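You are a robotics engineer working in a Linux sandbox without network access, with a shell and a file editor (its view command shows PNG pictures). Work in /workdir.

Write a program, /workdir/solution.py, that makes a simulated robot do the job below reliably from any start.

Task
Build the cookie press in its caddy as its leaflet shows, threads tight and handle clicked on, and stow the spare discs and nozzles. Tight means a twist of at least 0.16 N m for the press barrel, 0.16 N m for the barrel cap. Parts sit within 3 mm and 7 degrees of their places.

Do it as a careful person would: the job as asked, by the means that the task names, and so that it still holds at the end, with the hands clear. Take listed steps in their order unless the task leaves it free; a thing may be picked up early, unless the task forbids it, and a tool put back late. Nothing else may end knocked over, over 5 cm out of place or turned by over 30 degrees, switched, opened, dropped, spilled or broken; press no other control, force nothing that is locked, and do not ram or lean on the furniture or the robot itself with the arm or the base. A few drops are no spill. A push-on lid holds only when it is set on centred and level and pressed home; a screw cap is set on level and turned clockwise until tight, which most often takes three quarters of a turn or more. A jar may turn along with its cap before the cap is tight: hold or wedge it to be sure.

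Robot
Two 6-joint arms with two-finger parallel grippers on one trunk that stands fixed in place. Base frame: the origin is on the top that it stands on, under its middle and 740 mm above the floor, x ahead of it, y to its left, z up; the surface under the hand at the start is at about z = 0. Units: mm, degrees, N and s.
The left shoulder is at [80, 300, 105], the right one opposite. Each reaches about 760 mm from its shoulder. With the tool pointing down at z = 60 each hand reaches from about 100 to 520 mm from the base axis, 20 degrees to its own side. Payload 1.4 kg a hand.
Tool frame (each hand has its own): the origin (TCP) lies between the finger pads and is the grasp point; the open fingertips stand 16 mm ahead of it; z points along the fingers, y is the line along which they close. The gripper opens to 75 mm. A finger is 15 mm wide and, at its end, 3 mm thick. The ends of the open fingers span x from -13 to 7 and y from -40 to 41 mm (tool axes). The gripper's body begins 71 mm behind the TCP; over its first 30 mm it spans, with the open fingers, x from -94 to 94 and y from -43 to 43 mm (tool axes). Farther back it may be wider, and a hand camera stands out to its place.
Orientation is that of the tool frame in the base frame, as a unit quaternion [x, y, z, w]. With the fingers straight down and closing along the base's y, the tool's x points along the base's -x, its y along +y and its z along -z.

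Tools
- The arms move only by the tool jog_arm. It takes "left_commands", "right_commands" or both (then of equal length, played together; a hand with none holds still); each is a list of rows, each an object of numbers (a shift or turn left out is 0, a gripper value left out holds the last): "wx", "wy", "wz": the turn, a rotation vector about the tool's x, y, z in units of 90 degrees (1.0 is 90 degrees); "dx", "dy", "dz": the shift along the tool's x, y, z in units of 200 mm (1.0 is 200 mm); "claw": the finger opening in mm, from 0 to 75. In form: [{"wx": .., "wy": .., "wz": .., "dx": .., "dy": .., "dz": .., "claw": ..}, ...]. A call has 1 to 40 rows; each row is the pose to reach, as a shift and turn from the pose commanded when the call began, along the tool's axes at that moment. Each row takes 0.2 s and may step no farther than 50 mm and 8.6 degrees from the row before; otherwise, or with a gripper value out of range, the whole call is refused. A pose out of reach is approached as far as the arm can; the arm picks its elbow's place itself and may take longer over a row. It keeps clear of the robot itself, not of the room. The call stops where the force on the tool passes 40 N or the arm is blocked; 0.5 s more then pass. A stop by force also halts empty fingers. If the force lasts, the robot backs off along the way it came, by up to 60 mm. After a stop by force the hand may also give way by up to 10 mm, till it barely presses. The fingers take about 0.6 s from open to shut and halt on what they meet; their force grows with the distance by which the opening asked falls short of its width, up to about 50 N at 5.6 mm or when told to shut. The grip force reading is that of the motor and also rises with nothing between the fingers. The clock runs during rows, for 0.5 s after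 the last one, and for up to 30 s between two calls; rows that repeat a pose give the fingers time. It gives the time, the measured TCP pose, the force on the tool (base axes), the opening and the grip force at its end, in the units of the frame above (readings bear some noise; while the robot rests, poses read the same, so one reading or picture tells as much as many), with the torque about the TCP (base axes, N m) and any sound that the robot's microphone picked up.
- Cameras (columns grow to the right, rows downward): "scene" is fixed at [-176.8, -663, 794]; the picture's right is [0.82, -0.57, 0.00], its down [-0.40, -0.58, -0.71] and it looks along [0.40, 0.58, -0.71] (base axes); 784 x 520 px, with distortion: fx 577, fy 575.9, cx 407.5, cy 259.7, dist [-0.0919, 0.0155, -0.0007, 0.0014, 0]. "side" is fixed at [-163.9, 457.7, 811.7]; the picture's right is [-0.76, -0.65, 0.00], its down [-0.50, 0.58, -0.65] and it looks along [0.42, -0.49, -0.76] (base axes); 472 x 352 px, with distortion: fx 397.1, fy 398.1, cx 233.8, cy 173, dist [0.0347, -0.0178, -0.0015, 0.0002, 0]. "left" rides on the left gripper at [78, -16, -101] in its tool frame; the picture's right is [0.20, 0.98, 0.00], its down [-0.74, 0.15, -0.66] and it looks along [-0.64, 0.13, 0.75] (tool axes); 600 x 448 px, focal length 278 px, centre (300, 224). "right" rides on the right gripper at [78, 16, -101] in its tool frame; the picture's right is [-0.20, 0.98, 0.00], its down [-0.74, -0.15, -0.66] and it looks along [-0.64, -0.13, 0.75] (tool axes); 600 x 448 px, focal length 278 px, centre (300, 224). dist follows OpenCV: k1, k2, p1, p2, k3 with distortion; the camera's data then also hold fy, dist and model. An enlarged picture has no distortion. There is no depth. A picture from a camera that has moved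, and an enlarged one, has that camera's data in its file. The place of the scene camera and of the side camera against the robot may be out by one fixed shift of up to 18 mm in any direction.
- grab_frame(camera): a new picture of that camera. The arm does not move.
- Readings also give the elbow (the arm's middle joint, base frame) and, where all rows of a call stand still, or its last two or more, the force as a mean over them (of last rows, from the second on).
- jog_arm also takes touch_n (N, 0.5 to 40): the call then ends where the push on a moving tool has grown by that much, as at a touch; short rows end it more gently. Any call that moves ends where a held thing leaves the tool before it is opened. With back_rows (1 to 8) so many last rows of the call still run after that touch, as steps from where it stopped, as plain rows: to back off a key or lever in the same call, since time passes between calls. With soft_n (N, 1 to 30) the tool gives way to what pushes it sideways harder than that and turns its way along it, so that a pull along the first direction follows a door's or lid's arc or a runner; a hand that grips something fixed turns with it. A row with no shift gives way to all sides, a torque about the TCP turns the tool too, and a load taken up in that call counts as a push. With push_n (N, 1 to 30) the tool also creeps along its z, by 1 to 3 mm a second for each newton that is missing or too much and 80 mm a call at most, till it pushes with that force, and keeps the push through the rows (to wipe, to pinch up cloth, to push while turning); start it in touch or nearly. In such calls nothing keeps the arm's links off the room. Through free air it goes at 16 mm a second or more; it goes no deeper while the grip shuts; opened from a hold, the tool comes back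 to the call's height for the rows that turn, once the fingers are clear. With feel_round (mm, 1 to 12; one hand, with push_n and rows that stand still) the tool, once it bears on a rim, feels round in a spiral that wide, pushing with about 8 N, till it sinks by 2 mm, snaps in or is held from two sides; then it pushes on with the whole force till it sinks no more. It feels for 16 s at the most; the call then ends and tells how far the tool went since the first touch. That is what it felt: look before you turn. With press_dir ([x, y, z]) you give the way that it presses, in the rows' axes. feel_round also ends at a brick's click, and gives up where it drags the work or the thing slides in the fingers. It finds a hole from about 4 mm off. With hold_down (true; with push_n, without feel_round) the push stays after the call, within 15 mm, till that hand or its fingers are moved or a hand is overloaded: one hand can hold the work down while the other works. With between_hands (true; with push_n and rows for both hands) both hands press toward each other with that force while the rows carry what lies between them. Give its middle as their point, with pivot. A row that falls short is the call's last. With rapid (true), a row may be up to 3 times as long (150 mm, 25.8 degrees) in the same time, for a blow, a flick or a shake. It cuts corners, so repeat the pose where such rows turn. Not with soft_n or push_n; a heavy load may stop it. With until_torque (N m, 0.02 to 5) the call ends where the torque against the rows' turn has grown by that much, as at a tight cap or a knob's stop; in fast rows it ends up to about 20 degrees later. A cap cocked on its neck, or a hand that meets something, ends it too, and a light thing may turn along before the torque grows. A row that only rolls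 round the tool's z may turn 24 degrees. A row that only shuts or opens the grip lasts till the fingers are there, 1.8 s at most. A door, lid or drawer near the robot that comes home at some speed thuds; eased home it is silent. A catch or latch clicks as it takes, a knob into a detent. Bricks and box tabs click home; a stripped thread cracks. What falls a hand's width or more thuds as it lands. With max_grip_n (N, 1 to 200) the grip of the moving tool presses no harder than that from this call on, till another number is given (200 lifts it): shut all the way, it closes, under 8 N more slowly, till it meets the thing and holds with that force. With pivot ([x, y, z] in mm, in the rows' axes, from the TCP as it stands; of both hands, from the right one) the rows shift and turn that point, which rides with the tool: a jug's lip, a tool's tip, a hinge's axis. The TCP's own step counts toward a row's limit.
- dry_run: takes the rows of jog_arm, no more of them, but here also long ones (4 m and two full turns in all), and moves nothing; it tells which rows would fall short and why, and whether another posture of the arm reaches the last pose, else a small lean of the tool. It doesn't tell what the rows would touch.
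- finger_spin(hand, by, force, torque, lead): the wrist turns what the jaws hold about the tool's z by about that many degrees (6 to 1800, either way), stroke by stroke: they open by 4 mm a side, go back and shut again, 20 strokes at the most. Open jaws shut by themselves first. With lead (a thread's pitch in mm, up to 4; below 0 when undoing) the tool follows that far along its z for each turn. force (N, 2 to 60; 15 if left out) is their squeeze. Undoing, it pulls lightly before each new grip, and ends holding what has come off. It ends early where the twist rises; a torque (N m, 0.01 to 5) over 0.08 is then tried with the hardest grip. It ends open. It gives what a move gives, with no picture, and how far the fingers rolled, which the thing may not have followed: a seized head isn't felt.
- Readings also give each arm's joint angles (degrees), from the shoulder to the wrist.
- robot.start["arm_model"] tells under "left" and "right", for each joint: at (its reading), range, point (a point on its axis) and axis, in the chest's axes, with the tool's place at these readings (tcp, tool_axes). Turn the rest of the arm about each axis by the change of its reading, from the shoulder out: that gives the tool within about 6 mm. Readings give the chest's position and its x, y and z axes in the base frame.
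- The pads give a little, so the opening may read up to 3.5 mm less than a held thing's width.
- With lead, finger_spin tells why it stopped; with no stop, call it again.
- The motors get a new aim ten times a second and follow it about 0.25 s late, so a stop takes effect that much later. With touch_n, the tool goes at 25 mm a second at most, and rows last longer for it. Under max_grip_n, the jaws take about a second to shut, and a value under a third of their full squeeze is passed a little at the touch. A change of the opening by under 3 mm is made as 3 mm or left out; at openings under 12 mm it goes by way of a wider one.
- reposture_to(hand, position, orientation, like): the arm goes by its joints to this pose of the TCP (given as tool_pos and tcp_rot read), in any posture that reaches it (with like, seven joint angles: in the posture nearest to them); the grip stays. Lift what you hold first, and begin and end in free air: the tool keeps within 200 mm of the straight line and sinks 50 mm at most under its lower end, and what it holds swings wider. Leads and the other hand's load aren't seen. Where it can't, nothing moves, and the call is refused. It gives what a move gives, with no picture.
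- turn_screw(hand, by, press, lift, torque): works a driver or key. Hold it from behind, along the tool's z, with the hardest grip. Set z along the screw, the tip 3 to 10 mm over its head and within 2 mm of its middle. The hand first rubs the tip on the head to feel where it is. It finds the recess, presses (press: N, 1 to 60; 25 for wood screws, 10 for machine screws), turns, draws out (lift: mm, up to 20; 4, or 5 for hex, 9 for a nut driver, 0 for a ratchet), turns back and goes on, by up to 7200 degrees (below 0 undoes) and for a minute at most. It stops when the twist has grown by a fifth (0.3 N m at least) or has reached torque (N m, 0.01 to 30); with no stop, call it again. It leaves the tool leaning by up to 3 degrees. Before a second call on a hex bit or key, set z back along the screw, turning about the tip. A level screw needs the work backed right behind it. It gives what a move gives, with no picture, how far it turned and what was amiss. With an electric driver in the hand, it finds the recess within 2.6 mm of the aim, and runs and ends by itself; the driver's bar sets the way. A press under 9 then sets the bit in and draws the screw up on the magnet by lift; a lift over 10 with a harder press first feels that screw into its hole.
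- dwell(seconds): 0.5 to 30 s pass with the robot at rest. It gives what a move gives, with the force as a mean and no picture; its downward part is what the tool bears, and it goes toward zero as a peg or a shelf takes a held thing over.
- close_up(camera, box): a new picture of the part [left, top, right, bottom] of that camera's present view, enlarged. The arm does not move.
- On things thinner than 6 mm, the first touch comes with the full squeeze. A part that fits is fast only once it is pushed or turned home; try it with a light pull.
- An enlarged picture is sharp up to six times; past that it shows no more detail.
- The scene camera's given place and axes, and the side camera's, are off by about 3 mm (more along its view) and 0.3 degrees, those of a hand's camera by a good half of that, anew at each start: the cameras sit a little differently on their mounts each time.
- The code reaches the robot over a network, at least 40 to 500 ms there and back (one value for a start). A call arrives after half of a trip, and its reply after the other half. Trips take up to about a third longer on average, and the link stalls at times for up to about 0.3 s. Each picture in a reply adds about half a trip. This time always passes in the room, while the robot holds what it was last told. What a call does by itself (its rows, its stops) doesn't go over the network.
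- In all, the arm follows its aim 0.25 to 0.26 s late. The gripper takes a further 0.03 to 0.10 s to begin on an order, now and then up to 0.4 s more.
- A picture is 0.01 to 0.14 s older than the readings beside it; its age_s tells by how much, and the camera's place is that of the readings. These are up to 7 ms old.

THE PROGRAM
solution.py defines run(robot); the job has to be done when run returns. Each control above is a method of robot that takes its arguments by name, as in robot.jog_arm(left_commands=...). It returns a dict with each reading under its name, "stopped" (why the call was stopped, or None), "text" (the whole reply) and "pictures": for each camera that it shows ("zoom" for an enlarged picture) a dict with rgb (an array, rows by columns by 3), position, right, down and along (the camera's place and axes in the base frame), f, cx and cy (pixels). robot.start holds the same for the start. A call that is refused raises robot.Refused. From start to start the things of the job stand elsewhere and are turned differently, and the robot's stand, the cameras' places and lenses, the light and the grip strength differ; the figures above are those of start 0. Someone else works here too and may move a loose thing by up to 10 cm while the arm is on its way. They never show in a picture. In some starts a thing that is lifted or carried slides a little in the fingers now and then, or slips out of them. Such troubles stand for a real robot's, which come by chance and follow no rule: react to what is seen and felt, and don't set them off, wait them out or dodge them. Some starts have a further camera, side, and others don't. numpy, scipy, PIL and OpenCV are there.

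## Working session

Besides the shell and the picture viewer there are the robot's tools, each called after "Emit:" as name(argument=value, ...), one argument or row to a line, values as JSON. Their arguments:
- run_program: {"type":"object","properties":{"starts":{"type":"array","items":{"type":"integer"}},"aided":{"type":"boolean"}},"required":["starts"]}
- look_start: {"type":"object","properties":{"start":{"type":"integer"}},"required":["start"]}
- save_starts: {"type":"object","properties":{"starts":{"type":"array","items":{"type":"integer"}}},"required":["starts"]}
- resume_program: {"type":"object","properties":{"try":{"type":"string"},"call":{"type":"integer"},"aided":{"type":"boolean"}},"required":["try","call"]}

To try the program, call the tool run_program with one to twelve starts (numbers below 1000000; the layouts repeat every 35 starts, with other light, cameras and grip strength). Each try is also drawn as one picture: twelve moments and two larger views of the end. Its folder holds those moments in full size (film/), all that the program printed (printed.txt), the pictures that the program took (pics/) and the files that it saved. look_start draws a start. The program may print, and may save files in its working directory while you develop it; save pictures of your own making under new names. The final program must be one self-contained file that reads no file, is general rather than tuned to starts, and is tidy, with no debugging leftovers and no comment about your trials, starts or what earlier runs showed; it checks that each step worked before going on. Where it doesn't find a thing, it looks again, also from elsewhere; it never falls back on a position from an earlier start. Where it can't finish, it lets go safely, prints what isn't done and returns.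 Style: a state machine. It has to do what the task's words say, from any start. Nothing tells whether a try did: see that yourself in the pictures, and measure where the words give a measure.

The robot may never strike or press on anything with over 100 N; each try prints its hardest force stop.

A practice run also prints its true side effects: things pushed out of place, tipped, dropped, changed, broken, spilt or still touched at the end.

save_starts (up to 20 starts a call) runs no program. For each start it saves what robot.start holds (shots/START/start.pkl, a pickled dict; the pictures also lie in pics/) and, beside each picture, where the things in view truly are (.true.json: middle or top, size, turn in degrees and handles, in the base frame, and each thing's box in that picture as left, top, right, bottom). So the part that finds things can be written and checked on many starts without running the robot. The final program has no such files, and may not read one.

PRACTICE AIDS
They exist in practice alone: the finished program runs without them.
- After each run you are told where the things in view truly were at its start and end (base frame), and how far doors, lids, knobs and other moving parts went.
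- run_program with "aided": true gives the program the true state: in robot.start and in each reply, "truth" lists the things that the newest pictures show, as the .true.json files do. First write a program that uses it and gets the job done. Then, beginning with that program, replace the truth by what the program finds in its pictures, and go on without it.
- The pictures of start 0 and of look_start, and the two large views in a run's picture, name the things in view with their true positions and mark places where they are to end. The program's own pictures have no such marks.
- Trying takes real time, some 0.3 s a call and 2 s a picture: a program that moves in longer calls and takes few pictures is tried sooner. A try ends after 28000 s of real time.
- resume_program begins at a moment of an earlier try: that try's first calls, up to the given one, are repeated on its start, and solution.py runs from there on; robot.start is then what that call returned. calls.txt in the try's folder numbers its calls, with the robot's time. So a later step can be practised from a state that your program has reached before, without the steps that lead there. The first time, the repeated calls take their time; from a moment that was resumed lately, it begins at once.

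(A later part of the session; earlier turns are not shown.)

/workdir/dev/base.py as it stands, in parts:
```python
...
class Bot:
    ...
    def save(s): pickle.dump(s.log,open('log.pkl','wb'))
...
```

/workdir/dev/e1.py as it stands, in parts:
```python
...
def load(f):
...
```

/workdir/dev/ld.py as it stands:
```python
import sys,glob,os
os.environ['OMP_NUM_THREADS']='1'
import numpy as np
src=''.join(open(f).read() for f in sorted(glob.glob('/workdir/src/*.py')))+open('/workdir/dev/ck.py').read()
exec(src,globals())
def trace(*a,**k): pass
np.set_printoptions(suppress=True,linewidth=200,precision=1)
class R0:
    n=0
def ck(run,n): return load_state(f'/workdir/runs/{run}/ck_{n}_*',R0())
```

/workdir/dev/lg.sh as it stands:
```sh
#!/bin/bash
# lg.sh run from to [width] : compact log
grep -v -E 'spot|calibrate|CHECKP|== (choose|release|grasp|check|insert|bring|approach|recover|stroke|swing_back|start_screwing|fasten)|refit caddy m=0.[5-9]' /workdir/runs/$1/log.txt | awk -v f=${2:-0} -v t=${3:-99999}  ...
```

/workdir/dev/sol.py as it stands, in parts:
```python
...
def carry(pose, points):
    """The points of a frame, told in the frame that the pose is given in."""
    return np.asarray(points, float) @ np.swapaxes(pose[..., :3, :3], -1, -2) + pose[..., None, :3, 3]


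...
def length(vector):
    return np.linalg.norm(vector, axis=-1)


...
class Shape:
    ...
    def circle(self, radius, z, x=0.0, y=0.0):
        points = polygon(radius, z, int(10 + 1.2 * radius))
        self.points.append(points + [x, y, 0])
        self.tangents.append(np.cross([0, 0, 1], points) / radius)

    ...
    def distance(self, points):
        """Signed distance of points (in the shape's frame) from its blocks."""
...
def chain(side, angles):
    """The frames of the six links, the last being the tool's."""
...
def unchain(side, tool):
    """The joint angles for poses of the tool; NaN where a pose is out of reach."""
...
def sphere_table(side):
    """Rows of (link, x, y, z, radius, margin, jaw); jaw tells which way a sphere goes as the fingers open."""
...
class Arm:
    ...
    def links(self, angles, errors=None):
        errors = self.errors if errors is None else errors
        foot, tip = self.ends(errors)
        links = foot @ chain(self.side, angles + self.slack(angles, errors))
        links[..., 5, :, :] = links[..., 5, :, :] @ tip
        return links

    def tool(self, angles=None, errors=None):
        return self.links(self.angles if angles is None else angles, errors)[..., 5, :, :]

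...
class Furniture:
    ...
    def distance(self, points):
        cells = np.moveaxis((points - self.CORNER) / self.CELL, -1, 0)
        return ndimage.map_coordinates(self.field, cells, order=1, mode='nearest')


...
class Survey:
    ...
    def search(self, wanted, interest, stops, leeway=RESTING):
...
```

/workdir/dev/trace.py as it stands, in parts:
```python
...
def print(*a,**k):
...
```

```bash
cd /workdir/dev; cat > s4.py <<'E'
from ld import *
from scipy.optimize import minimize
S=pickle.load(open('self2.pkl','rb'))
F=[];H=[]
def pts(side,op,q):
    sp=sphere_table(side); links=chain(side,q)
    local = sp[:, 1:4] + sp[:, 6:] * [0, op / 2, 0]
    s=np.concatenate([carry(links[...,i,:,:], local[sp[:, 0] == i]) for i in range(6)],-2)
    return s*[1,side,1]
sp=sphere_table(1); hand=sp[:,0]>=4; trunk=sp[:,0]<=1; mov=sp[:,0]>=2
for side,op,path,hit in S:
    if hit:
        k,sh=hit; tool=chain(side,path[k])[5]; tool[2,3]+=sh-3
        H.append(pts(side,op,unchain(side,tool))); tool[2,3]+=5; 
        fr=np.vstack([path[:max(k-2,0)][::-2],unchain(side,tool)[None]])
        F+=list(pts(side,op,fr[np.isfinite(fr).all(1)]))
    else: F+=list(pts(side,op,path[::-3]))
F=np.array(F);H=np.array(H); H=H[np.isfinite(H).all((1,2))]; print(F.shape,H.shape)
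np.savez('self3.npz',F=F,H=H)
def own(s): return (length(s[:,hand,None]-s[:,None,trunk])-sp[hand,4,None]-sp[trunk,4]).min((1,2))
oF=np.concatenate([own(x) for x in np.array_split(F,20)]); oH=own(H)
print(np.percentile(oF,[0,1,5,10]),np.percentile(oH,[0,10,25,50,75,90]))
# lowest free z map
low=F[:,hand].reshape(-1,3)-np.tile(sp[hand,4],len(F))[:,None]*[0,0,1]
xs=np.arange(-60,181,12); print('    ',*[f'{x:4d}' for x in xs])
for y in np.arange(456,140,-12):
    print(y,*[f"{int(low[(abs(low[:,0]-x)<6)&(abs(low[:,1]-y)<6),2].min(initial=999)):4d}" for x in xs])
for s,o in zip(H,oH):
    if o>9:
        f=s[hand]; d=np.maximum(np.abs(f[:,:2]-[60,300])-[36,100],0); dd=np.hypot(length(d),np.maximum(f[:,2]-50,0))-sp[hand,4]; i=dd.argmin()
        m=(np.hypot(s[mov,0]+0.31*np.maximum(s[mov,2]-60,0),s[mov,1])-sp[mov,4]); j=m.argmin()
        print(round(o),round(dd[i]),f[i],sp[hand,4][i],'mast',round(m[j]),s[mov][j].round(),sp[mov,4][j])
E
OMP_NUM_THREADS=1 python s4.py
```

```text
(6407, 97, 3) (371, 97, 3)
[-11.5  -5.7   0.6   5.5] [-13.7  -8.4  -4.3   0.5  17.4  37.7]
      -60  -48  -36  -24  -12    0   12   24   36   48   60   72   84   96  108  120  132  144  156  168  180
456  -20   -4  -11  -16  -21  -11  -13  -15   -5   -7  -14  -10  -11  -22   -8  -20  -16  -14  -15   -5  -10
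444  -15  -22  -11    3  -11  -15  -10  -11  -11   -3  -11  -16  -19  -18  -23  -10  -14  -11  -11  -10   19
432  -11  -10  -10  -10  -10  -10  -11  -10   -6    1   -7  -11  -23  -26  -11   -4  -10  -11  -10  -12  -11
420  -11  -23  -24  -25  -10    3  -11  -10  -11    6   21   -8  -18  -24  -10  -11  -10  -16  -14  -11  -11
408  -16  -17  -12  -33   -6  -10  -26   16   60   60   60   48   59    6    8    2  -11  -14   -7  -11  -11
396  -12  -20  -14  -13  -21  -15  -11   52   61   76   60   60   61   45    6    4  -10  -11  -19  -10  -11
384  -15  -22  -10  -20  -13   34   52   60   62   70   60   61   86   64   31    8  -12    3  -24  -10   -4
372  -22  -17  -14  -12   -4   52   58   88   91   99   99   98   86   53   47  -10  -10    2  -23  -14  -11
360  -14  -12   -8    7   75   52  104  157  122  137  125  111  111  102   96   76  -10   -4  -10  -13  -11
348  -11   31   60   27   88  113  125  148  161  157  166  140  140  133  128   69  -10   -4  -12  -13   16
336   35   60   81  116  101  117  132  150  167  160  169  160  169  148  138  110  -10   21  -10   -3   -5
324    0  110   68   90   59  116  132  201  173  184  178  168  173  162  163  123   90   22   -9  -10  -11
312   16   88   88   34   85  163  163  160  999  172  203  189  188  160  137  125  108   22   -9  -11  -11
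300   36   96  106  110  133  153  242  999  172  233  999  199  176  157  156  118  101   37   18  -11  -11
288   58   63   89   86   93  155  160  185  180  182  999  999  171  143  145  131  112   22  -10  -11  -10
276  108   91   89   85  134  149  237  173  182  182  174  214  159  136  134  129   57   -9  -12  -12  -18
264   20  109  115   93   61  124  154  168  159  163  163  170  170  999  126  118   14   11  -12  -18  -11
252  -18  -12   10  -10   12   65  113  119  146  157  149  167  147  126  124   78   30  -11  -16  -11  -11
240  -18  -12    7  -10   12   -1   86  121  115  140  133  145  102  110   72   29  -12  -12  -15  -12  -12
228  -11  -11   -4  -10  -10   -1   55   64   99  112  109   98  116   71   83   40  -12  -11  -11   -2  -11
216  -11  -15  -10   -4    2   21    2   51   64   60   61   92   61   60   52  -11  -13  -11  -13  -12  -12
204  -16  -10  -11  -10    0    2    2   51   61   60   60   59   59   20   30  -11  -12  -13  -12  -13  -12
192  -14  -10   -8  -16  -21  -20    8   21   60   60   60   53   28    3    8  -10  -11  -14  -19  -12  -15
180   -9   -4  -14  -11  -12  -10   29    7   23   15   29   19    5   -9  -11    8  -11  -11  -20  -13  -20
168  -15  -11  -15  -11  -14  -13   -8  -17  -30  -12    0  -11  -17  -11  -11  -10  -11  -11  -18   -9  -21
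156  -15  -14  -12  -16  -11  -15  -23  -14   -5  -13  -12  -11  -11  -11  -12  -11  -11  -20   -6    2  -11
144  -11  -13  -11  -22  -14  -21  -13  -20  -23  -16  -28  -23  -40  -30  -11  -12   -6  -12  -11    7   -4
41 -2 [ 77.6 418.7  60.4] 23.0 mast 227 [ 98. 210. 345.] 54.0
10 2 [ 20.7 195.3  63.5] 13.0 mast 123 [ 24. 132.  88.] 13.0
143 117 [31.8 81.3 25.9] 1.5 mast 43 [ 43.  23. 111.] 20.0
26 16 [ 42.6 173.8  56.3] 11.0 mast 96 [65. 88. 60.] 13.0
43 71 [109.3 156.  106.3] 1.5 mast 35 [ -5.  53. 268.] 44.0
12 -1 [ 75.6 194.5  71.3] 23.0 mast 187 [ 76. 194.  71.] 23.0
24 10 [ 65.8 409.4  57.3] 1.5 mast 176 [ 18. 204. 345.] 54.0
63 115 [50.4 87.8 80.9] 1.5 mast 32 [ 14.  15. 176.] 20.0
47 47 [ 45.  164.8 110.4] 23.0 mast 28 [-20.  28.  96.] 1.5
15 6 [ 64.5 202.4  57.5] 1.5 mast 141 [ 78. 122. 152.] 20.0
29 15 [ 47.6 423.7  59.8] 11.0 mast 217 [ 94. 201. 341.] 54.0
36 11 [ 65.6 182.7  76. ] 20.0 mast 124 [ 21. 124.   5.] 1.5
38 -11 [ 11.6 199.9  49.8] 23.0 mast 124 [ 71. 121. 207.] 44.0
23 13 [ 50.4 417.3  55.4] 5.5 mast 203 [ 38. 222. 354.] 54.0
26 1 [ 22.8 191.1  53. ] 8.0 mast 86 [ 34. 102. 209.] 44.0
130 107 [-15.1 112.9 100.8] 1.5 mast 30 [ -6.  27. 302.] 44.0
22 47 [ 46.1 159.3  75.5] 1.5 mast 39 [  2.  50. 268.] 44.0
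21 6 [ 29.7 400.4  57.4] 1.5 mast 247 [112. 223. 351.] 54.0
63 32 [  5.7 168.   57.1] 5.5 mast 40 [ 21.  52. 209.] 44.0
20 14 [ 59.5 184.9  80.8] 20.0 mast 101 [ 13. 135. 189.] 44.0
23 14 [ 66.3 418.9  54. ] 5.5 mast 196 [ 30. 219. 351.] 54.0
22 7 [ 99.8 192.   59.4] 5.5 mast 129 [ 51. 125. 108.] 13.0
12 5 [ 58.5 387.9  56.6] 1.5 mast 188 [ 47. 200. 347.] 54.0
46 16 [ 64.3 175.1  59.7] 11.0 mast 78 [ 9. 90. 79.] 13.0
86 87 [ 35.4 143.4 117.9] 1.5 mast 32 [-33.  60. 318.] 44.0
44 84 [  8.7 136.4 105.6] 1.5 mast 34 [ -7.  34. 308.] 44.0
35 2 [ 13.6 188.9  45.2] 13.0 mast 50 [ 31.  75. 142.] 44.0
12 4 [102.5 391.2  52.9] 3.3 mast 203 [ 24. 230. 356.] 54.0
33 13 [ 54.1 180.5  64. ] 11.0 mast 111 [ 19. 111.  29.] 1.5
19 0 [ 97.  201.7  17.1] 1.5 mast 148 [ 85. 131.  91.] 13.0
16 6 [ 94.9 213.9  69.4] 13.0 mast 170 [112. 144.  65.] 13.0
19 7 [ 35.7 203.2  58.3] 1.5 mast 97 [ -7. 129. 269.] 44.0
102 77 [ 18.8 120.7  56.8] 2.3 mast 35 [ 15.  36. 118.] 13.0
18 -1 [ 72.4 413.3  66.9] 23.0 mast 216 [178. 133. 244.] 54.0
78 139 [35.4 62.9 81.8] 1.5 mast 32 [ 18.   0. 140.] 11.0
103 112 [  9.3 125.9 161.8] 23.0 mast 54 [-35.  43.  45.] 1.5
26 64 [  5.3 174.7 107.1] 1.5 mast 26 [-46.  64. 299.] 44.0
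117 105 [120.2 109.5 117.6] 11.0 mast 25 [ 11.  11. 174.] 23.0
90 106 [59.4 92.5 56.5] 1.5 mast 37 [ 26.  14. 132.] 13.0
30 11 [ 31.  176.9  55.2] 13.0 mast 78 [-55. 119. 157.] 44.0
36 5 [105.  408.4  60.6] 11.0 mast 211 [ 39. 231. 356.] 54.0
28 0 [100.8 190.5  53.9] 11.0 mast 128 [ 83. 108. 133.] 23.0
13 11 [ 49.  417.4  66.4] 13.0 mast 119 [ -6. 159. 302.] 54.0
18 12 [ 68.3 417.6  59.4] 8.0 mast 179 [110. 144. 297.] 54.0
20 6 [ 33.6 204.9  57.7] 1.5 mast 94 [-21. 131. 265.] 44.0
36 83 [ 25.1 123.2  99. ] 8.0 mast 37 [ -1.  47. 168.] 20.0
32 61 [123.8 147.8  69.4] 1.5 mast 36 [ 17.  37. 234.] 44.0
9 3 [ 99.2 399.8  60.2] 8.0 mast 137 [-36. 187. 311.] 54.0
90 80 [-30.8 168.7 101.9] 1.5 mast 30 [-45.  67. 304.] 44.0
143 139 [ 65.   69.3 100.5] 1.5 mast 24 [-10.  18. 303.] 44.0
45 88 [  8.  137.5 112.3] 1.5 mast 37 [ -9.  41. 318.] 44.0
25 6 [ 24.4 394.5  57.2] 1.5 mast 232 [ 90. 221. 355.] 54.0
29 1 [ 99.3 204.5  48.2] 2.3 mast 151 [ 85. 131. 104.] 13.0
12 9 [ 92.7 186.5  60.6] 8.0 mast 168 [ 86. 146.  34.] 1.5
29 8 [ 64.  194.   56.7] 1.5 mast 134 [ 59. 123. 132.] 13.0
40 7 [ 80.1 417.6  53. ] 11.0 mast 225 [ 54. 237. 359.] 54.0
30 6 [ 31.9 198.1  57.7] 1.5 mast 88 [ -6. 119. 268.] 44.0
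13 5 [ 88.  203.9  57. ] 1.5 mast 123 [ 37. 123. 132.] 13.0
66 91 [ 77.3 122.2  99.4] 1.5 mast 31 [  5.  19. 170.] 13.0
19 6 [ 87.3 205.2  57.7] 1.5 mast 112 [ 65.  90. 131.] 13.0
42 8 [ 92.6 189.3  68.6] 13.0 mast 129 [109.  90.  64.] 13.0
17 6 [ 30.1 199.1  57.9] 1.5 mast 72 [-37. 113. 259.] 44.0
17 12 [  8.1 376.3  69.9] 13.0 mast 280 [ 61. 295. 372.] 54.0
27 6 [ 55.2 403.8  56.9] 1.5 mast 223 [ 55. 234. 362.] 54.0
47 15 [ 43.8 176.5  62.2] 11.0 mast 53 [-4. 65. 92.] 13.0
16 8 [ 37.2 408.1  61.1] 5.5 mast 198 [ 64. 200. 346.] 54.0
21 14 [ 71.4 184.1  53.4] 1.8 mast 107 [ 45. 100. 126.] 13.0
44 12 [ 41.  419.8  52.6] 8.0 mast 256 [ 63. 266. 369.] 54.0
28 6 [ 52.9 196.2  56.5] 1.5 mast 86 [ 44.  73. 132.] 13.0
24 10 [ 82.7 189.8  55.1] 1.5 mast 84 [ 18. 103. 253.] 44.0
14 12 [  2.1 226.2  58. ] 11.0 mast 144 [-23. 155.  69.] 13.0
29 12 [ 95.9 415.1  54.6] 3.3 mast 239 [ 73. 241. 362.] 54.0
28 14 [ 90.1 183.9  57.2] 3.3 mast 79 [ 10.  89. 105.] 13.0
37 -1 [100.6 404.   52.4] 8.0 mast 266 [ 53. 283. 372.] 54.0
29 15 [ 49.7 184.1  66.7] 8.0 mast 81 [ 5. 92. 97.] 13.0
44 13 [ 83.4 179.1  50.7] 8.0 mast 84 [74. 56. 78.] 13.0
20 6 [ 91.7 188.2  50.1] 5.5 mast 122 [ 60. 116.  93.] 13.0
16 1 [ 94.3 401.   53.6] 2.3 mast 203 [ 47. 216. 354.] 54.0
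12 7 [  7.9 383.5  58.1] 11.0 mast 120 [ 65. 115. 273.] 54.0
16 4 [101.5 207.7  38.5] 1.5 mast 132 [ 40. 137. 160.] 23.0
10 10 [105.4 214.1  71. ] 13.0 mast 225 [120. 207.  96.] 20.0
113 106 [ 25.7 109.  106.8] 1.5 mast 31 [ -9.  21. 216.] 13.0
95 75 [ 76.4 122.9  88.1] 11.0 mast 42 [20. 39. 50.] 1.5
73 53 [ 60.9 145.7  53.1] 1.5 mast 31 [ 19.  24. 118.] 13.0
16 3 [ 94.7 193.8  51.9] 3.3 mast 139 [ 86. 111.  42.] 1.5
32 15 [ 61.9 181.4  58.3] 5.5 mast 88 [41. 86. 97.] 13.0
33 3 [ 17.2 406.4  60.6] 11.0 mast 272 [ 82. 274. 368.] 54.0
25 4 [106.  193.5  53.1] 8.0 mast 147 [ 81. 134.  80.] 13.0
11 4 [103.6 404.6  62.3] 11.0 mast 93 [ 23. 118. 272.] 54.0
21 11 [ 86.2 183.3  58.1] 8.0 mast 64 [ 48.  51. 131.] 23.0
99 78 [ 39.  120.3  52.9] 1.5 mast 33 [ 16.  29. 123.] 13.0
38 13 [ 77.6 181.2  51.7] 5.5 mast 97 [52. 91. 92.] 13.0
12 81 [ -1.7 441.2 130.8] 13.0 mast 221 [ 82. 213. 353.] 54.0
17 3 [101.4 191.7  54.1] 8.0 mast 152 [ 84. 143. 100.] 20.0
92 88 [ 14.4 127.9 133.6] 23.0 mast 46 [38. 38. 84.] 13.0
10 6 [ 61.9 204.3  57.3] 1.5 mast 127 [-13. 148. 179.] 23.0
66 29 [ 54.8 160.9  64.4] 13.0 mast 45 [-14.  57.  69.] 13.0
16 9 [ 85.2 400.6  69.9] 11.0 mast 68 [-32. 119. 249.] 54.0
47 17 [ 68.5 175.   62.3] 11.0 mast 83 [38. 83. 81.] 11.0
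10 -4 [ 22.6 216.2  69. ] 23.0 mast 42 [ -1.  59. 119.] 20.0
29 14 [ 60.3 418.2  56.4] 5.5 mast 215 [ 60. 222. 355.] 54.0
31 2 [ 61.4 420.8  63.7] 23.0 mast 205 [ 27. 231. 355.] 54.0
15 2 [ 20.8 196.2  59.2] 8.0 mast 103 [ 27. 115. 117.] 20.0
107 104 [150.8 130.6 140.6] 23.0 mast 34 [ 23.  26. 110.] 13.0
30 14 [ 83.8 182.6  70.4] 13.0 mast 74 [-53.  90. 119.] 23.0
15 5 [ 72.7 208.   56.4] 1.5 mast 154 [ 71. 138. 132.] 13.0
31 -3 [ 99.7 402.   53.1] 8.0 mast 221 [ 45. 238. 360.] 54.0
37 26 [ 98.8 184.   95.9] 23.0 mast 30 [  8.  35. 113.] 13.0
14 2 [ 94.4 399.   53.4] 1.8 mast 183 [ 44. 197. 344.] 54.0
96 132 [63.5 73.  92.5] 1.5 mast 33 [ 13.   5. 168.] 13.0
49 49 [ 90.6 165.1 113.2] 23.0 mast 40 [49.  5. 71.] 13.0
30 7 [ 64.8 195.5  57.1] 1.5 mast 114 [ 50. 108. 153.] 20.0
137 113 [91.5 86.7 63.1] 1.5 mast 29 [ 22.  -5. 146.] 20.0
27 5 [ 93.7 401.7  65.6] 11.0 mast 175 [ 18. 204. 341.] 54.0
12 5 [ 48.2 203.   56.9] 1.5 mast 82 [ -8. 114. 257.] 44.0
18 -3 [ 13.9 402.2  39.2] 13.0 mast 189 [ 76. 183. 330.] 54.0
17 6 [ 14.6 206.1  49.6] 3.3 mast 118 [-66. 162. 238.] 44.0
83 119 [ 20.9 124.9 170.1] 23.0 mast 36 [ 32.  16. 107.] 13.0
17 10 [ 85.4 188.2  25.4] 1.5 mast 114 [ 53. 109. 101.] 13.0
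34 7 [ 18.2 409.9  64.4] 11.0 mast 289 [ 54. 308. 374.] 54.0
33 4 [ 90.6 409.7  50.1] 5.5 mast 238 [ 51. 252. 366.] 54.0
```

```bash
cd /workdir; for s in 0 2 6 7 19 24 27; do echo "--- $s"; grep -A12 '== insert red' runs/029_start$s/log.txt | grep -E 'down|check red' | head -6 | cut -c1-170; grep -E 'in hand red|plan red' runs/029_start$s/log.txt | head -3 | cut -c1-150; done
```

```text
--- 0
387    down -5.0 [ 0.   0.2  1.7  0.2 -0.4 -0. ] [1.1 0.2 6.1] 
388    down stirred [ 0.1  0.   1.4  0.2 -0.9 -0.3] [-0.4  0.3  7.9] 
391 == check red t=719.7 real=1059
392    [111] check red m=0.71 off [ 0.1 -0.7 -0.8 -0.2 -0.7 -0. ] err [ 0.1  0.3 -0.8] tilt 0 incaddy [ 0.9  0.3 41. ]
368    plan red right lean 0 final 48 from [336.6  84.9  18. ]
382    [108] in hand red m=0.71 moved [ 1.8  0.5 -1.2  0.2 -0.5  0. ] err [ 0.3  0.1 -1. ] tilt 1 incaddy [-0.3  0.9 64. ]
--- 2
326    down -5.0 [ 0.  -0.6  4.6 -0.4 -0.5  0.3] [1.  0.  4.4] 
327    down stirred [-0.4 -1.4  4.5 -0.7 -0.5  0. ] [0.2 2.  4.1] 
339    down -5.0 [-0.3 -0.3  5.7 -1.1 -0.5 -0.1] [-0.1 -2.3  5.2] 
340    down stirred [-0.4 -0.4  5.7 -0.9 -0.8 -0.1] [0.  0.7 3.3] 
356    down -5.0 [-0.1 -1.   5.6 -0.4 -0.2  0. ] [ 1.4 -2.5  7.7] 
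357    down stirred [ 0.3 -0.8  5.4 -1.2 -0.1 -0.3] [-0.6  2.4  4.4] 
303    plan red left lean 0 final 45 from [314.7 160.   18. ]
319    [93] in hand red m=0.73 moved [ 0.4  0.3  1.1 -0.3  0.2 -0. ] err [ 0.3 -0.3 -4.1] tilt 2 incaddy [-0.  0. 72.]
329 == replan red t=551.0 real=828
--- 6
363    down -5.0 [-0.  -0.2  3.4 -0.5 -0.4 -0.3] [ 2.1 -1.9  4.2] 
364    down stirred [ 0.  -1.1  3.4 -0.7 -0.6 -0.4] [-0.1 -0.6  3.5] 
367 == check red t=748.5 real=1059
368    [92] check red m=0.68 off [-0.1  0.4  0.  -0.2 -0.2  0. ] err [-0.1  0.4  0. ] tilt 0 incaddy [ 0.  0. 41.]
346    plan red left lean 10 final 51 from [345.9 180.4  18. ]
357    [89] in hand red m=0.68 moved [ 0.7 -0.5  0.3 -0.1  0.   0. ] err [ 0.8 -0.2 -1.5] tilt 1 incaddy [-1.   3.5 67. ]
--- 7
418    down -5.0 [ 1.1 -1.2  4.6 -0.8 -0.8 -0.1] [ 0.8 -1.5  4.7] 
419    down stirred [-0.  -0.8  4.6 -1.  -0.8 -0.1] [1.  0.3 3.8] 
435    down -5.0 [ 0.1 -0.2  7.  -0.6 -0.1  0.3] [ 1.7 -2.4  8.4] 
436    down stirred [-0.2 -0.1  7.3 -1.  -0.2  0.5] [-0.7  0.1  5.9] 
438 !! Setback: there is no place to put the red part down
395    plan red left lean 0 final 42 from [230.5 204.3  18. ]
410    [109] in hand red m=0.64 moved [ 0.9 -0.5  1.4  0.3  0.1  0. ] err [ 0.3 -0.9 -0.4] tilt 1 incaddy [ 2.1 -2.4 68. ]
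421 == replan red t=780.1 real=1087
--- 19
329    down -5.0 [-0.2 -0.4  4.6 -0.1 -0.3  0.1] [ 2.4 -0.3 10.5] 
330    down stirred [-0.6 -0.4  4.5 -0.4 -1.   0. ] [-0.4  0.8  6.8] 
344    down -5.0 [ 0.3 -0.3  6.4 -0.1 -0.1  0.1] [ 1.5 -2.  11.8] 
345    down stirred [ 0.2  0.1  6.6 -0.3 -0.9 -0.1] [-0.9  0.6  9.9] 
347 !! Setback: there is no place to put the red part down
311    plan red left lean 0 final 40 from [315.8 484.1  18. ]
324    [95] in hand red m=0.72 moved [ 0.7  0.5  1.5  0.1  0.2 -0. ] err [ 1.9  0.4 -2.6] tilt 0 incaddy [ 3.1  1.8 71. ]
332 == replan red t=592.4 real=904
--- 24
328    down -5.0 [-0.3 -0.1  3.5 -0.   0.   0.2] [ 1.7 -0.1  8.9] 
329    down stirred [-0.6 -0.3  3.3 -0.1 -0.8  0.1] [-0.7  1.1  8.3] 
332 == check red t=569.3 real=872
333    [104] check red m=0.75 off [-0.  -0.3 -0.8 -0.1 -0.2  0. ] err [-0.  -0.3 -0.8] tilt 0 incaddy [ 0.  0. 41.]
312    plan red right lean 0 final 37 from [ 255.5 -107.    18. ]
323    [101] in hand red m=0.72 moved [-0.6 -0.4  1.7  0.8  0.7 -0. ] err [ 1.2 -0.7 -1.5] tilt 2 incaddy [-3. -4. 68.]
--- 27
325    down -5.0 [-0.3 -0.2  3.4 -0.2  0.2  0.1] [ 1.7 -1.3  7. ] 
326    down stirred [-0.4  0.2  3.2 -0.6 -0.3  0.1] [-0.3 -1.2  5.8] 
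329 == check red t=615.5 real=928
330    [99] check red m=0.70 off [-0.2 -0.4  0.3 -1.4  0.7  0. ] err [-0.2 -0.4  0.3] tilt 0 incaddy [ 0.  0. 41.]
308    plan red right lean 0 final 42 from [ 205.9 -229.1   18. ]
321    [96] in hand red m=0.70 moved [-0.2 -0.2  2.   0.7  0.9 -0. ] err [ 0. -1. -1.] tilt 1 incaddy [-2.1 -0.8 67. ]
```

```bash
cd /workdir; dev/lg.sh 029_start24 333 400 170; grep -h -E 'in hand (barrel|plunger)|slid (barrel|plunger)' runs/0{25,26,27,28,29}*/log.txt | sed 's/  */ /g' | cut -c1-150
```

```text
333 [104] check red m=0.75 off [0 -0.3 -0.8 -0.1 -0.2 0 ] err [0 -0.3 -0.8] tilt 0 incaddy [0 0 41]
333 plan barrel right lean -45 stop [130 -609.2 0 ] 121 from [50.7 -699.6 27.5]
335 [105] approach barrel m=0.81 moved [0.7 -0.6 2.5] err [-0.8 -0.2 1.5] tilt 93 incaddy [239 -277 25]
341 grasp 42.0 [0.3 0.1 -0.1 -0.2 0 0.1]
344 [106] in hand barrel m=0.72 moved [0.5 0 0.4 0 -0.2 0 ] err [-0.6 0.2 0.5] tilt 1 incaddy [203 -168 137]
344 == set_down barrel
350 plan barrel right lean 10 final 18 from [130 -609.2 0 ]
352 [107] approach barrel m=0.77 moved [-0.3 -0.9 2.1] err [-0.1 0.7 1.6] tilt 0 incaddy [204 -171 63]
359 grasp 41.6 [0.6 -0.1 -0.8 0.1 -0.2 0 ]
362 [109] in hand barrel m=0.43 moved [-2.9 1.9 -5.2 2.1 4.4 -0.1] err [0.7 -1.8 39.3] tilt 1 incaddy [1 1 125]
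362 [110] slid barrel m=0.49 moved [-25.5 6.9 -3.2 6.2 25.1 0.2] err [-0.2 -1 35.1] tilt 1 incaddy [1 1 125]
372 down 0.5 [8.5 -2.6 38.8 -2.5 -6.7 0 ] [-5.7 3.2 31.3] 
373 down stirred [14.1 -5.2 45.2 -2.2 -5.5 0.2] [-1.7 1.7 15 ] 
374 !! the barrel part did not go in
375 == replan barrel
376 == witness barrel
378 [112] refit caddy m=0.32 moved [2.1 -1.5 2.2 0.1 -0.4 0.1] 
379 [113] refit caddy m=0.38 moved [2.6 -1 2.5 0 -1.2 0.2] 
379 !! the caddy is not where it was
380 == seek barrel
140 [43] in hand barrel m=0.79 moved [-0.2 -0.5 0.4 -0.2 0.1 0. ] err [-3.4 -1.5 -2.1] tilt 94 incaddy [254.1 59.6 77. ]
161 [45] in hand barrel m=0.77 moved [ 0.7 -0.3 -1.3 0.1 -0.3 -0. ] err [-1.5 -3.4 -0.3] tilt 1 incaddy [250.6 88.6 130. ]
180 [48] in hand barrel m=0.70 moved [-1.1 -0.7 1.5 -0.3 0.7 -0. ] err [-0.3 -0.7 -2.8] tilt 1 incaddy [ 1.1 3. 174. ]
239 [55] in hand plunger m=0.81 moved [ 3.2 0.1 -0.3 -0.5 0.5 0. ] err [0.1 0.5 1.3] tilt 1 incaddy [ 2.1 4. 254. ]
282 [65] in hand plunger m=0.81 moved [ 0.7 1.4 0.2 -0.2 0.1 0. ] err [-0.5 -0.5 2.1] tilt 1 incaddy [ -4.1 -2.9 255. ]
150 [54] in hand barrel m=0.81 moved [-0.3 0.6 -1. 0.4 0.5 -0. ] err [-2. -3.1 1. ] tilt 3 incaddy [167.7 187.1 109. ]
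166 [57] in hand barrel m=0.73 moved [-0.5 -1.1 2. -1.3 0.8 0. ] err [ 0.6 1. -2.2] tilt 1 incaddy [ -1.7 2.7 173. ]
222 [62] in hand plunger m=0.78 moved [ 1.9 -0.2 -0.3 -0.1 -1. -0. ] err [-1.8 1. 0.8] tilt 1 incaddy [151.2 150. 120. ]
245 [66] in hand plunger m=0.84 moved [ 4.2 0.6 2.3 0.3 -0. 0. ] err [ 0. -0.5 1.3] tilt 0 incaddy [ -0.2 5.1 258. ]
288 [74] in hand plunger m=0.82 moved [-0.2 0.1 3. -0.4 -0.5 -0. ] err [-0. -0.5 1.3] tilt 1 incaddy [ 0.2 -1. 258. ]
326 [84] in hand plunger m=0.61 moved [ 2.5 -2.4 6. -0.6 -1.7 0. ] err [-0.8 -5.1 3.5] tilt 1 incaddy [ -0.5 -2.2 256. ]
326 [85] slid plunger m=0.53 moved [ 2.6 -2.2 7.5 -0.4 -1.7 0. ] err [-0.8 -5.2 5. ] tilt 1 incaddy [ -0.5 -2.2 256. ]
178 [52] in hand barrel m=0.67 moved [ 0.2 1.1 -2.9 0.5 0.2 0. ] err [-2.2 1.7 -3.3] tilt 1 incaddy [114.5 125.5 136. ]
198 [55] in hand barrel m=0.73 moved [-2.4 -1.5 2.7 -0.2 0.1 0. ] err [-1.3 0.7 -1.1] tilt 1 incaddy [ 3. 0.3 175. ]
259 [62] in hand plunger m=0.84 moved [-0.5 -3.2 0.4 -0.2 0.3 -0. ] err [-0.1 0.3 1.7] tilt 1 incaddy [ 2.9 1.3 254. ]
302 [72] in hand plunger m=0.68 moved [-0.9 2.7 2.2 0.4 -0.2 0. ] err [-0.5 0.4 3.7] tilt 0 incaddy [ 4.1 -0.6 255. ]
244 [3] in hand plunger m=0.82 moved [ 2.3 -0.1 -0.1 -0.5 0.6 -0. ] err [0.3 1. 1.8] tilt 1 incaddy [ 1.1 5. 253. ]
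240 [3] in hand plunger m=0.82 moved [ 1.9 -0.3 0.1 -0.6 0.8 0. ] err [0.3 0.7 1.9] tilt 1 incaddy [ 2.1 4. 255. ]
408 [113] in hand barrel m=0.64 moved [-0.3 0.5 1.8 -0.6 0.2 -0. ] err [-0.5 -0.4 0.9] tilt 1 incaddy [261.6 125. 137. ]
428 [116] in hand barrel m=0.72 moved [-0.6 -0.7 3.1 -0.1 -0. 0. ] err [-1. 0.6 -0.1] tilt 1 incaddy [ 2.8 1. 172. ]
485 [123] in hand plunger m=0.85 moved [ 1.6 0. -0.7 0.2 0.3 -0. ] err [-0. -0. 0.9] tilt 1 incaddy [ 0.6 1.3 257. ]
344 [106] in hand barrel m=0.72 moved [ 0.5 -0. 0.4 0. -0.2 0. ] err [-0.6 0.2 0.5] tilt 1 incaddy [ 203. -168. 137.]
362 [109] in hand barrel m=0.43 moved [-2.9 1.9 -5.2 2.1 4.4 -0.1] err [ 0.7 -1.8 39.3] tilt 1 incaddy [ 1. 1. 125.]
362 [110] slid barrel m=0.49 moved [-25.5 6.9 -3.2 6.2 25.1 0.2] err [-0.2 -1. 35.1] tilt 1 incaddy [ 1. 1. 125.]
523 [131] in hand barrel m=0.33 moved [-0.1 -1.7 -2.4 2.7 1.1 0. ] err [ 16.3 -40.9 23.1] tilt 37 incaddy [ 129.5 -184.2 106. ]
523 [132] slid barrel m=0.41 moved [ 7.8 -35.5 26.2 -28.8 -7.5 0.2] err [ 15.1 -41.6 44.5] tilt 37 incaddy [ 129.5 -184.2 106. ]
343 [101] in hand barrel m=0.73 moved [ 0.7 -0.1 -2.8 -0. -0.3 -0. ] err [ 0.2 0.1 -3.7] tilt 1 incaddy [ 69.5 -134.6 136. ]
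363 [104] in hand barrel m=0.71 moved [-0.4 -0.3 -3. 0.8 0.9 0. ] err [ 0.6 -1.7 -1.2] tilt 0 incaddy [ -0.9 1.1 169. ]
423 [111] in hand plunger m=0.83 moved [-0.6 0.5 1.4 -0.5 -0.2 0. ] err [0.3 0.3 1.5] tilt 1 incaddy [ -3.2 -1.7 256. ]
382 [94] in hand barrel m=0.74 moved [ 0.2 0.3 -0.5 0.2 0.2 -0. ] err [-1.9 1. 1. ] tilt 2 incaddy [ -37.8 -130.6 132. ]
399 [97] in hand barrel m=0.70 moved [-0.7 -0.9 1.3 -1.4 1.4 0. ] err [ 2.3 1.2 -1. ] tilt 0 incaddy [ -0.5 -5.1 172. ]
461 [104] in hand plunger m=0.83 moved [ 1.3 0.1 0.2 -0.1 0.1 0. ] err [ 0.6 -0.8 1.5] tilt 1 incaddy [ 0. 0. 254.]grep: runs/027*/log.txt: No such file or directory
```

```bash
cd /workdir; cat > dev/sp.py <<'E'
import re,glob,sys,collections,numpy as np
D=collections.defaultdict(lambda:([],[]))
for f in sorted(sum((glob.glob(f'/workdir/runs/{r}*/log.txt') for r in sys.argv[1:]),[])):
    for l in open(f):
        m=re.search(r'\[(\d+)\] spot (\w+) m=([\d.]+) score ([\d.]+) at \[([^\]]*)\](.*)',l)
        if not m: continue
        e=re.search(r'err \[([^\]]*)\]',m.group(6)); 
        true=e and np.linalg.norm(np.array(e.group(1).split(),float)[:2])<25
        D[m.group(2)][0 if true else 1].append((float(m.group(3)),float(m.group(4)),f.split('/')[3][:3]+'_'+f.split('/')[3][9:]+':'+m.group(1)))
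for k,(t,f) in D.items():
    print(k,len(t),len(f)); print('  true ',*[f'{a}/{b}' for a,b,c in sorted(t)[:14]]); print('  false',*[f'{a}/{b}'+(f'({c})' if i<4 else '') for i,(a,b,c) in enumerate(sorted(f)[::-1][:10])])
E
python dev/sp.py 02
```

```text
caddy 0 121
  true 
  false 0.81/0.31(021_19:0) 0.81/0.29(021_4:0) 0.81/0.19(029_19:0) 0.8/0.3(022_19:0) 0.79/0.18 0.78/0.29 0.78/0.21 0.77/0.29 0.77/0.23 0.77/0.19
drainer 0 35
  true 
  false 0.74/0.2(021_4:11) 0.73/0.15(022_4:11) 0.72/0.52(021_19:18) 0.72/0.49(029_19:18) 0.71/0.52 0.71/0.46 0.71/0.18 0.7/0.49 0.7/0.38 0.69/0.56
barrel 54 70
  true  0.23/0.23 0.27/0.26 0.29/0.25 0.34/0.45 0.35/0.24 0.37/0.28 0.39/0.33 0.39/0.48 0.4/0.21 0.4/0.24 0.46/0.25 0.46/0.45 0.47/0.29 0.48/0.38
  false 0.68/0.35(025_25:31) 0.63/0.19(022_4:126) 0.56/0.35(025_28:20) 0.56/0.18(025_32:21) 0.53/0.66 0.51/0.66 0.48/0.23 0.46/0.23 0.46/0.2 0.46/0.18
nozzle 113 51
  true  0.67/0.29 0.68/0.61 0.7/0.56 0.7/0.59 0.7/0.59 0.7/0.63 0.71/0.51 0.71/0.53 0.71/0.62 0.71/0.62 0.72/0.35 0.72/0.4 0.73/0.47 0.73/0.57
  false 0.5/0.31(029_2:19) 0.5/0.3(023_2:18) 0.5/0.26(025_25:28) 0.49/0.26(024_25:25) 0.48/0.3 0.47/0.29 0.42/0.28 0.42/0.26 0.41/0.32 0.41/0.29
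cap 31 16
  true  0.39/0.55 0.44/0.55 0.54/0.47 0.61/0.63 0.61/0.64 0.66/0.54 0.67/0.77 0.67/0.79 0.7/0.48 0.7/0.53 0.74/0.77 0.75/0.69 0.75/0.74 0.75/0.74
  false 0.48/0.56(021_4:12) 0.46/0.56(021_19:15) 0.45/0.59(025_25:19) 0.45/0.59(025_1:17) 0.43/0.54 0.42/0.54 0.42/0.33 0.41/0.57 0.41/0.5 0.39/0.31
ring 54 8
  true  0.44/0.52 0.46/0.29 0.49/0.65 0.52/0.58 0.52/0.62 0.53/0.57 0.54/0.24 0.54/0.33 0.54/0.62 0.55/0.32 0.55/0.35 0.55/0.52 0.55/0.53 0.55/0.62
  false 0.3/0.25(024_6:11) 0.29/0.25(029_6:11) 0.23/0.23(025_32:25) 0.23/0.23(024_16:13) 0.21/0.25 0.19/0.24 0.17/0.31 0.15/0.26
plunger 26 33
  true  0.76/0.33 0.76/0.35 0.76/0.35 0.77/0.67 0.78/0.28 0.79/0.23 0.79/0.43 0.79/0.49 0.79/0.53 0.79/0.64 0.8/0.2 0.8/0.55 0.8/0.6 0.8/0.62
  false 0.56/0.17(025_25:38) 0.54/0.18(025_1:13) 0.51/0.18(025_25:36) 0.46/0.24(023_0:23) 0.44/0.2 0.43/0.43 0.42/0.39 0.36/0.21 0.35/0.16 0.34/0.2
handle 30 0
  true  0.54/0.34 0.54/0.38 0.6/0.37 0.6/0.71 0.61/0.31 0.61/0.46 0.61/0.49 0.61/0.72 0.61/0.79 0.62/0.46 0.62/0.5 0.62/0.51 0.62/0.64 0.62/0.78
  false
```

```bash
cd /workdir/dev; ./lg.sh 029_start6 275 300 170; ls ../runs/029_start6/ | grep ck_ | tr '\n' ' '; cat > s5.py <<'E'
from ld import *
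from PIL import Image
job=ck(sys.argv[1],int(sys.argv[2])); W=job.world; F=W.furniture
occ=F.field<1
h=(occ*np.arange(70)).max(2)
im=np.clip(h*8,0,255).astype(np.uint8); im=cv2.applyColorMap(im,cv2.COLORMAP_JET)[...,::-1].copy(); im[h==0]=255
im=cv2.resize(im[::-1,::-1],None,fx=5,fy=5,interpolation=cv2.INTER_NEAREST)
for t in W.things:
    if t.known:
        m=t.middle; p=(int((1100-5-m[1])/2),int((850-5-m[0])/2)); cv2.circle(im,p,5,(0,0,0),1); cv2.putText(im,t.name[:3],p,0,0.4,(0,0,0))
        if t.name=='nozzle': print(m,F.distance(m[None]))
Image.fromarray(im).save('m.png')
E
n=$(ls ../runs/029_start6/ | grep -o 'ck_3[0-9]*' | tail -n +4| head -1 | cut -c4-); OMP_NUM_THREADS=1 python s5.py 029_start6 $n
```

```text
278 down 4.0 [-0.2 -0.3 3.7 0.1 0 0 ] [-1.6 -1 0.2] 
279 down -5.0 [-0.3 0 0.4 0.1 0 0 ] [2.7 0.9 2.8] 
283 [76] check nozzle m=0.68 off [-0.1 -0.8 1 0.2 0 0 ] err [0.9 -1.6 1 ] tilt 0 incaddy [113.3 25 34 ]
283 plan nozzle right lean 0 final 13 from [115.9 -2.4 0 ]
285 [77] approach nozzle m=0.12 moved [-19.2 6.6 0.1] err [-296.6 42.9 -13.9] tilt 0 incaddy [64.9 24.1 34 ]
285 !! the nozzle part is not where it was
286 == seek nozzle
292 !! there is no way to take the nozzle part to its place
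295 !! there is no way to take the nozzle part to its place
297 !! there is no way to take the nozzle part to its place
299 !! there is no way to take the nozzle part to its place
ck_114_choose_green.pkl ck_145_choose_blue.pkl ck_162_choose_yellow.pkl ck_174_choose_yellow.pkl ck_204_choose_purple.pkl ck_231_choose_nozzle.pkl ck_259_choose_nozzle.pkl ck_261_choose_nozzle.pkl ck_283_choose_nozzle.pkl ck_286_choose_nozzle.pkl ck_290_choose_nozzle.pkl ck_292_choose_nozzle.pkl ck_295_choose_nozzle.pkl ck_297_choose_nozzle.pkl ck_299_choose_nozzle.pkl ck_29_take_stock_green.pkl ck_301_choose_nozzle.pkl ck_304_choose_nozzle.pkl ck_306_choose_nozzle.pkl ck_308_choose_nozzle.pkl ck_313_choose_nozzle.pkl ck_315_choose_nozzle.pkl ck_320_choose_nozzle.pkl ck_346_choose_ring.pkl ck_368_choose_red.pkl ck_389_choose_barrel.pkl ck_445_choose_barrel.pkl ck_481_choose_plunger.pkl ck_544_choose_cap.pkl ck_571_choose_handle.pkl ck_92_choose_green.pkl [622.2 160.7  20. ] [53.3]
[407.6 -82.5  34. ] [121.9]
[394.3 -38.4  34. ] [135.7]
[440.3 -24.6  34. ] [89.7]
```

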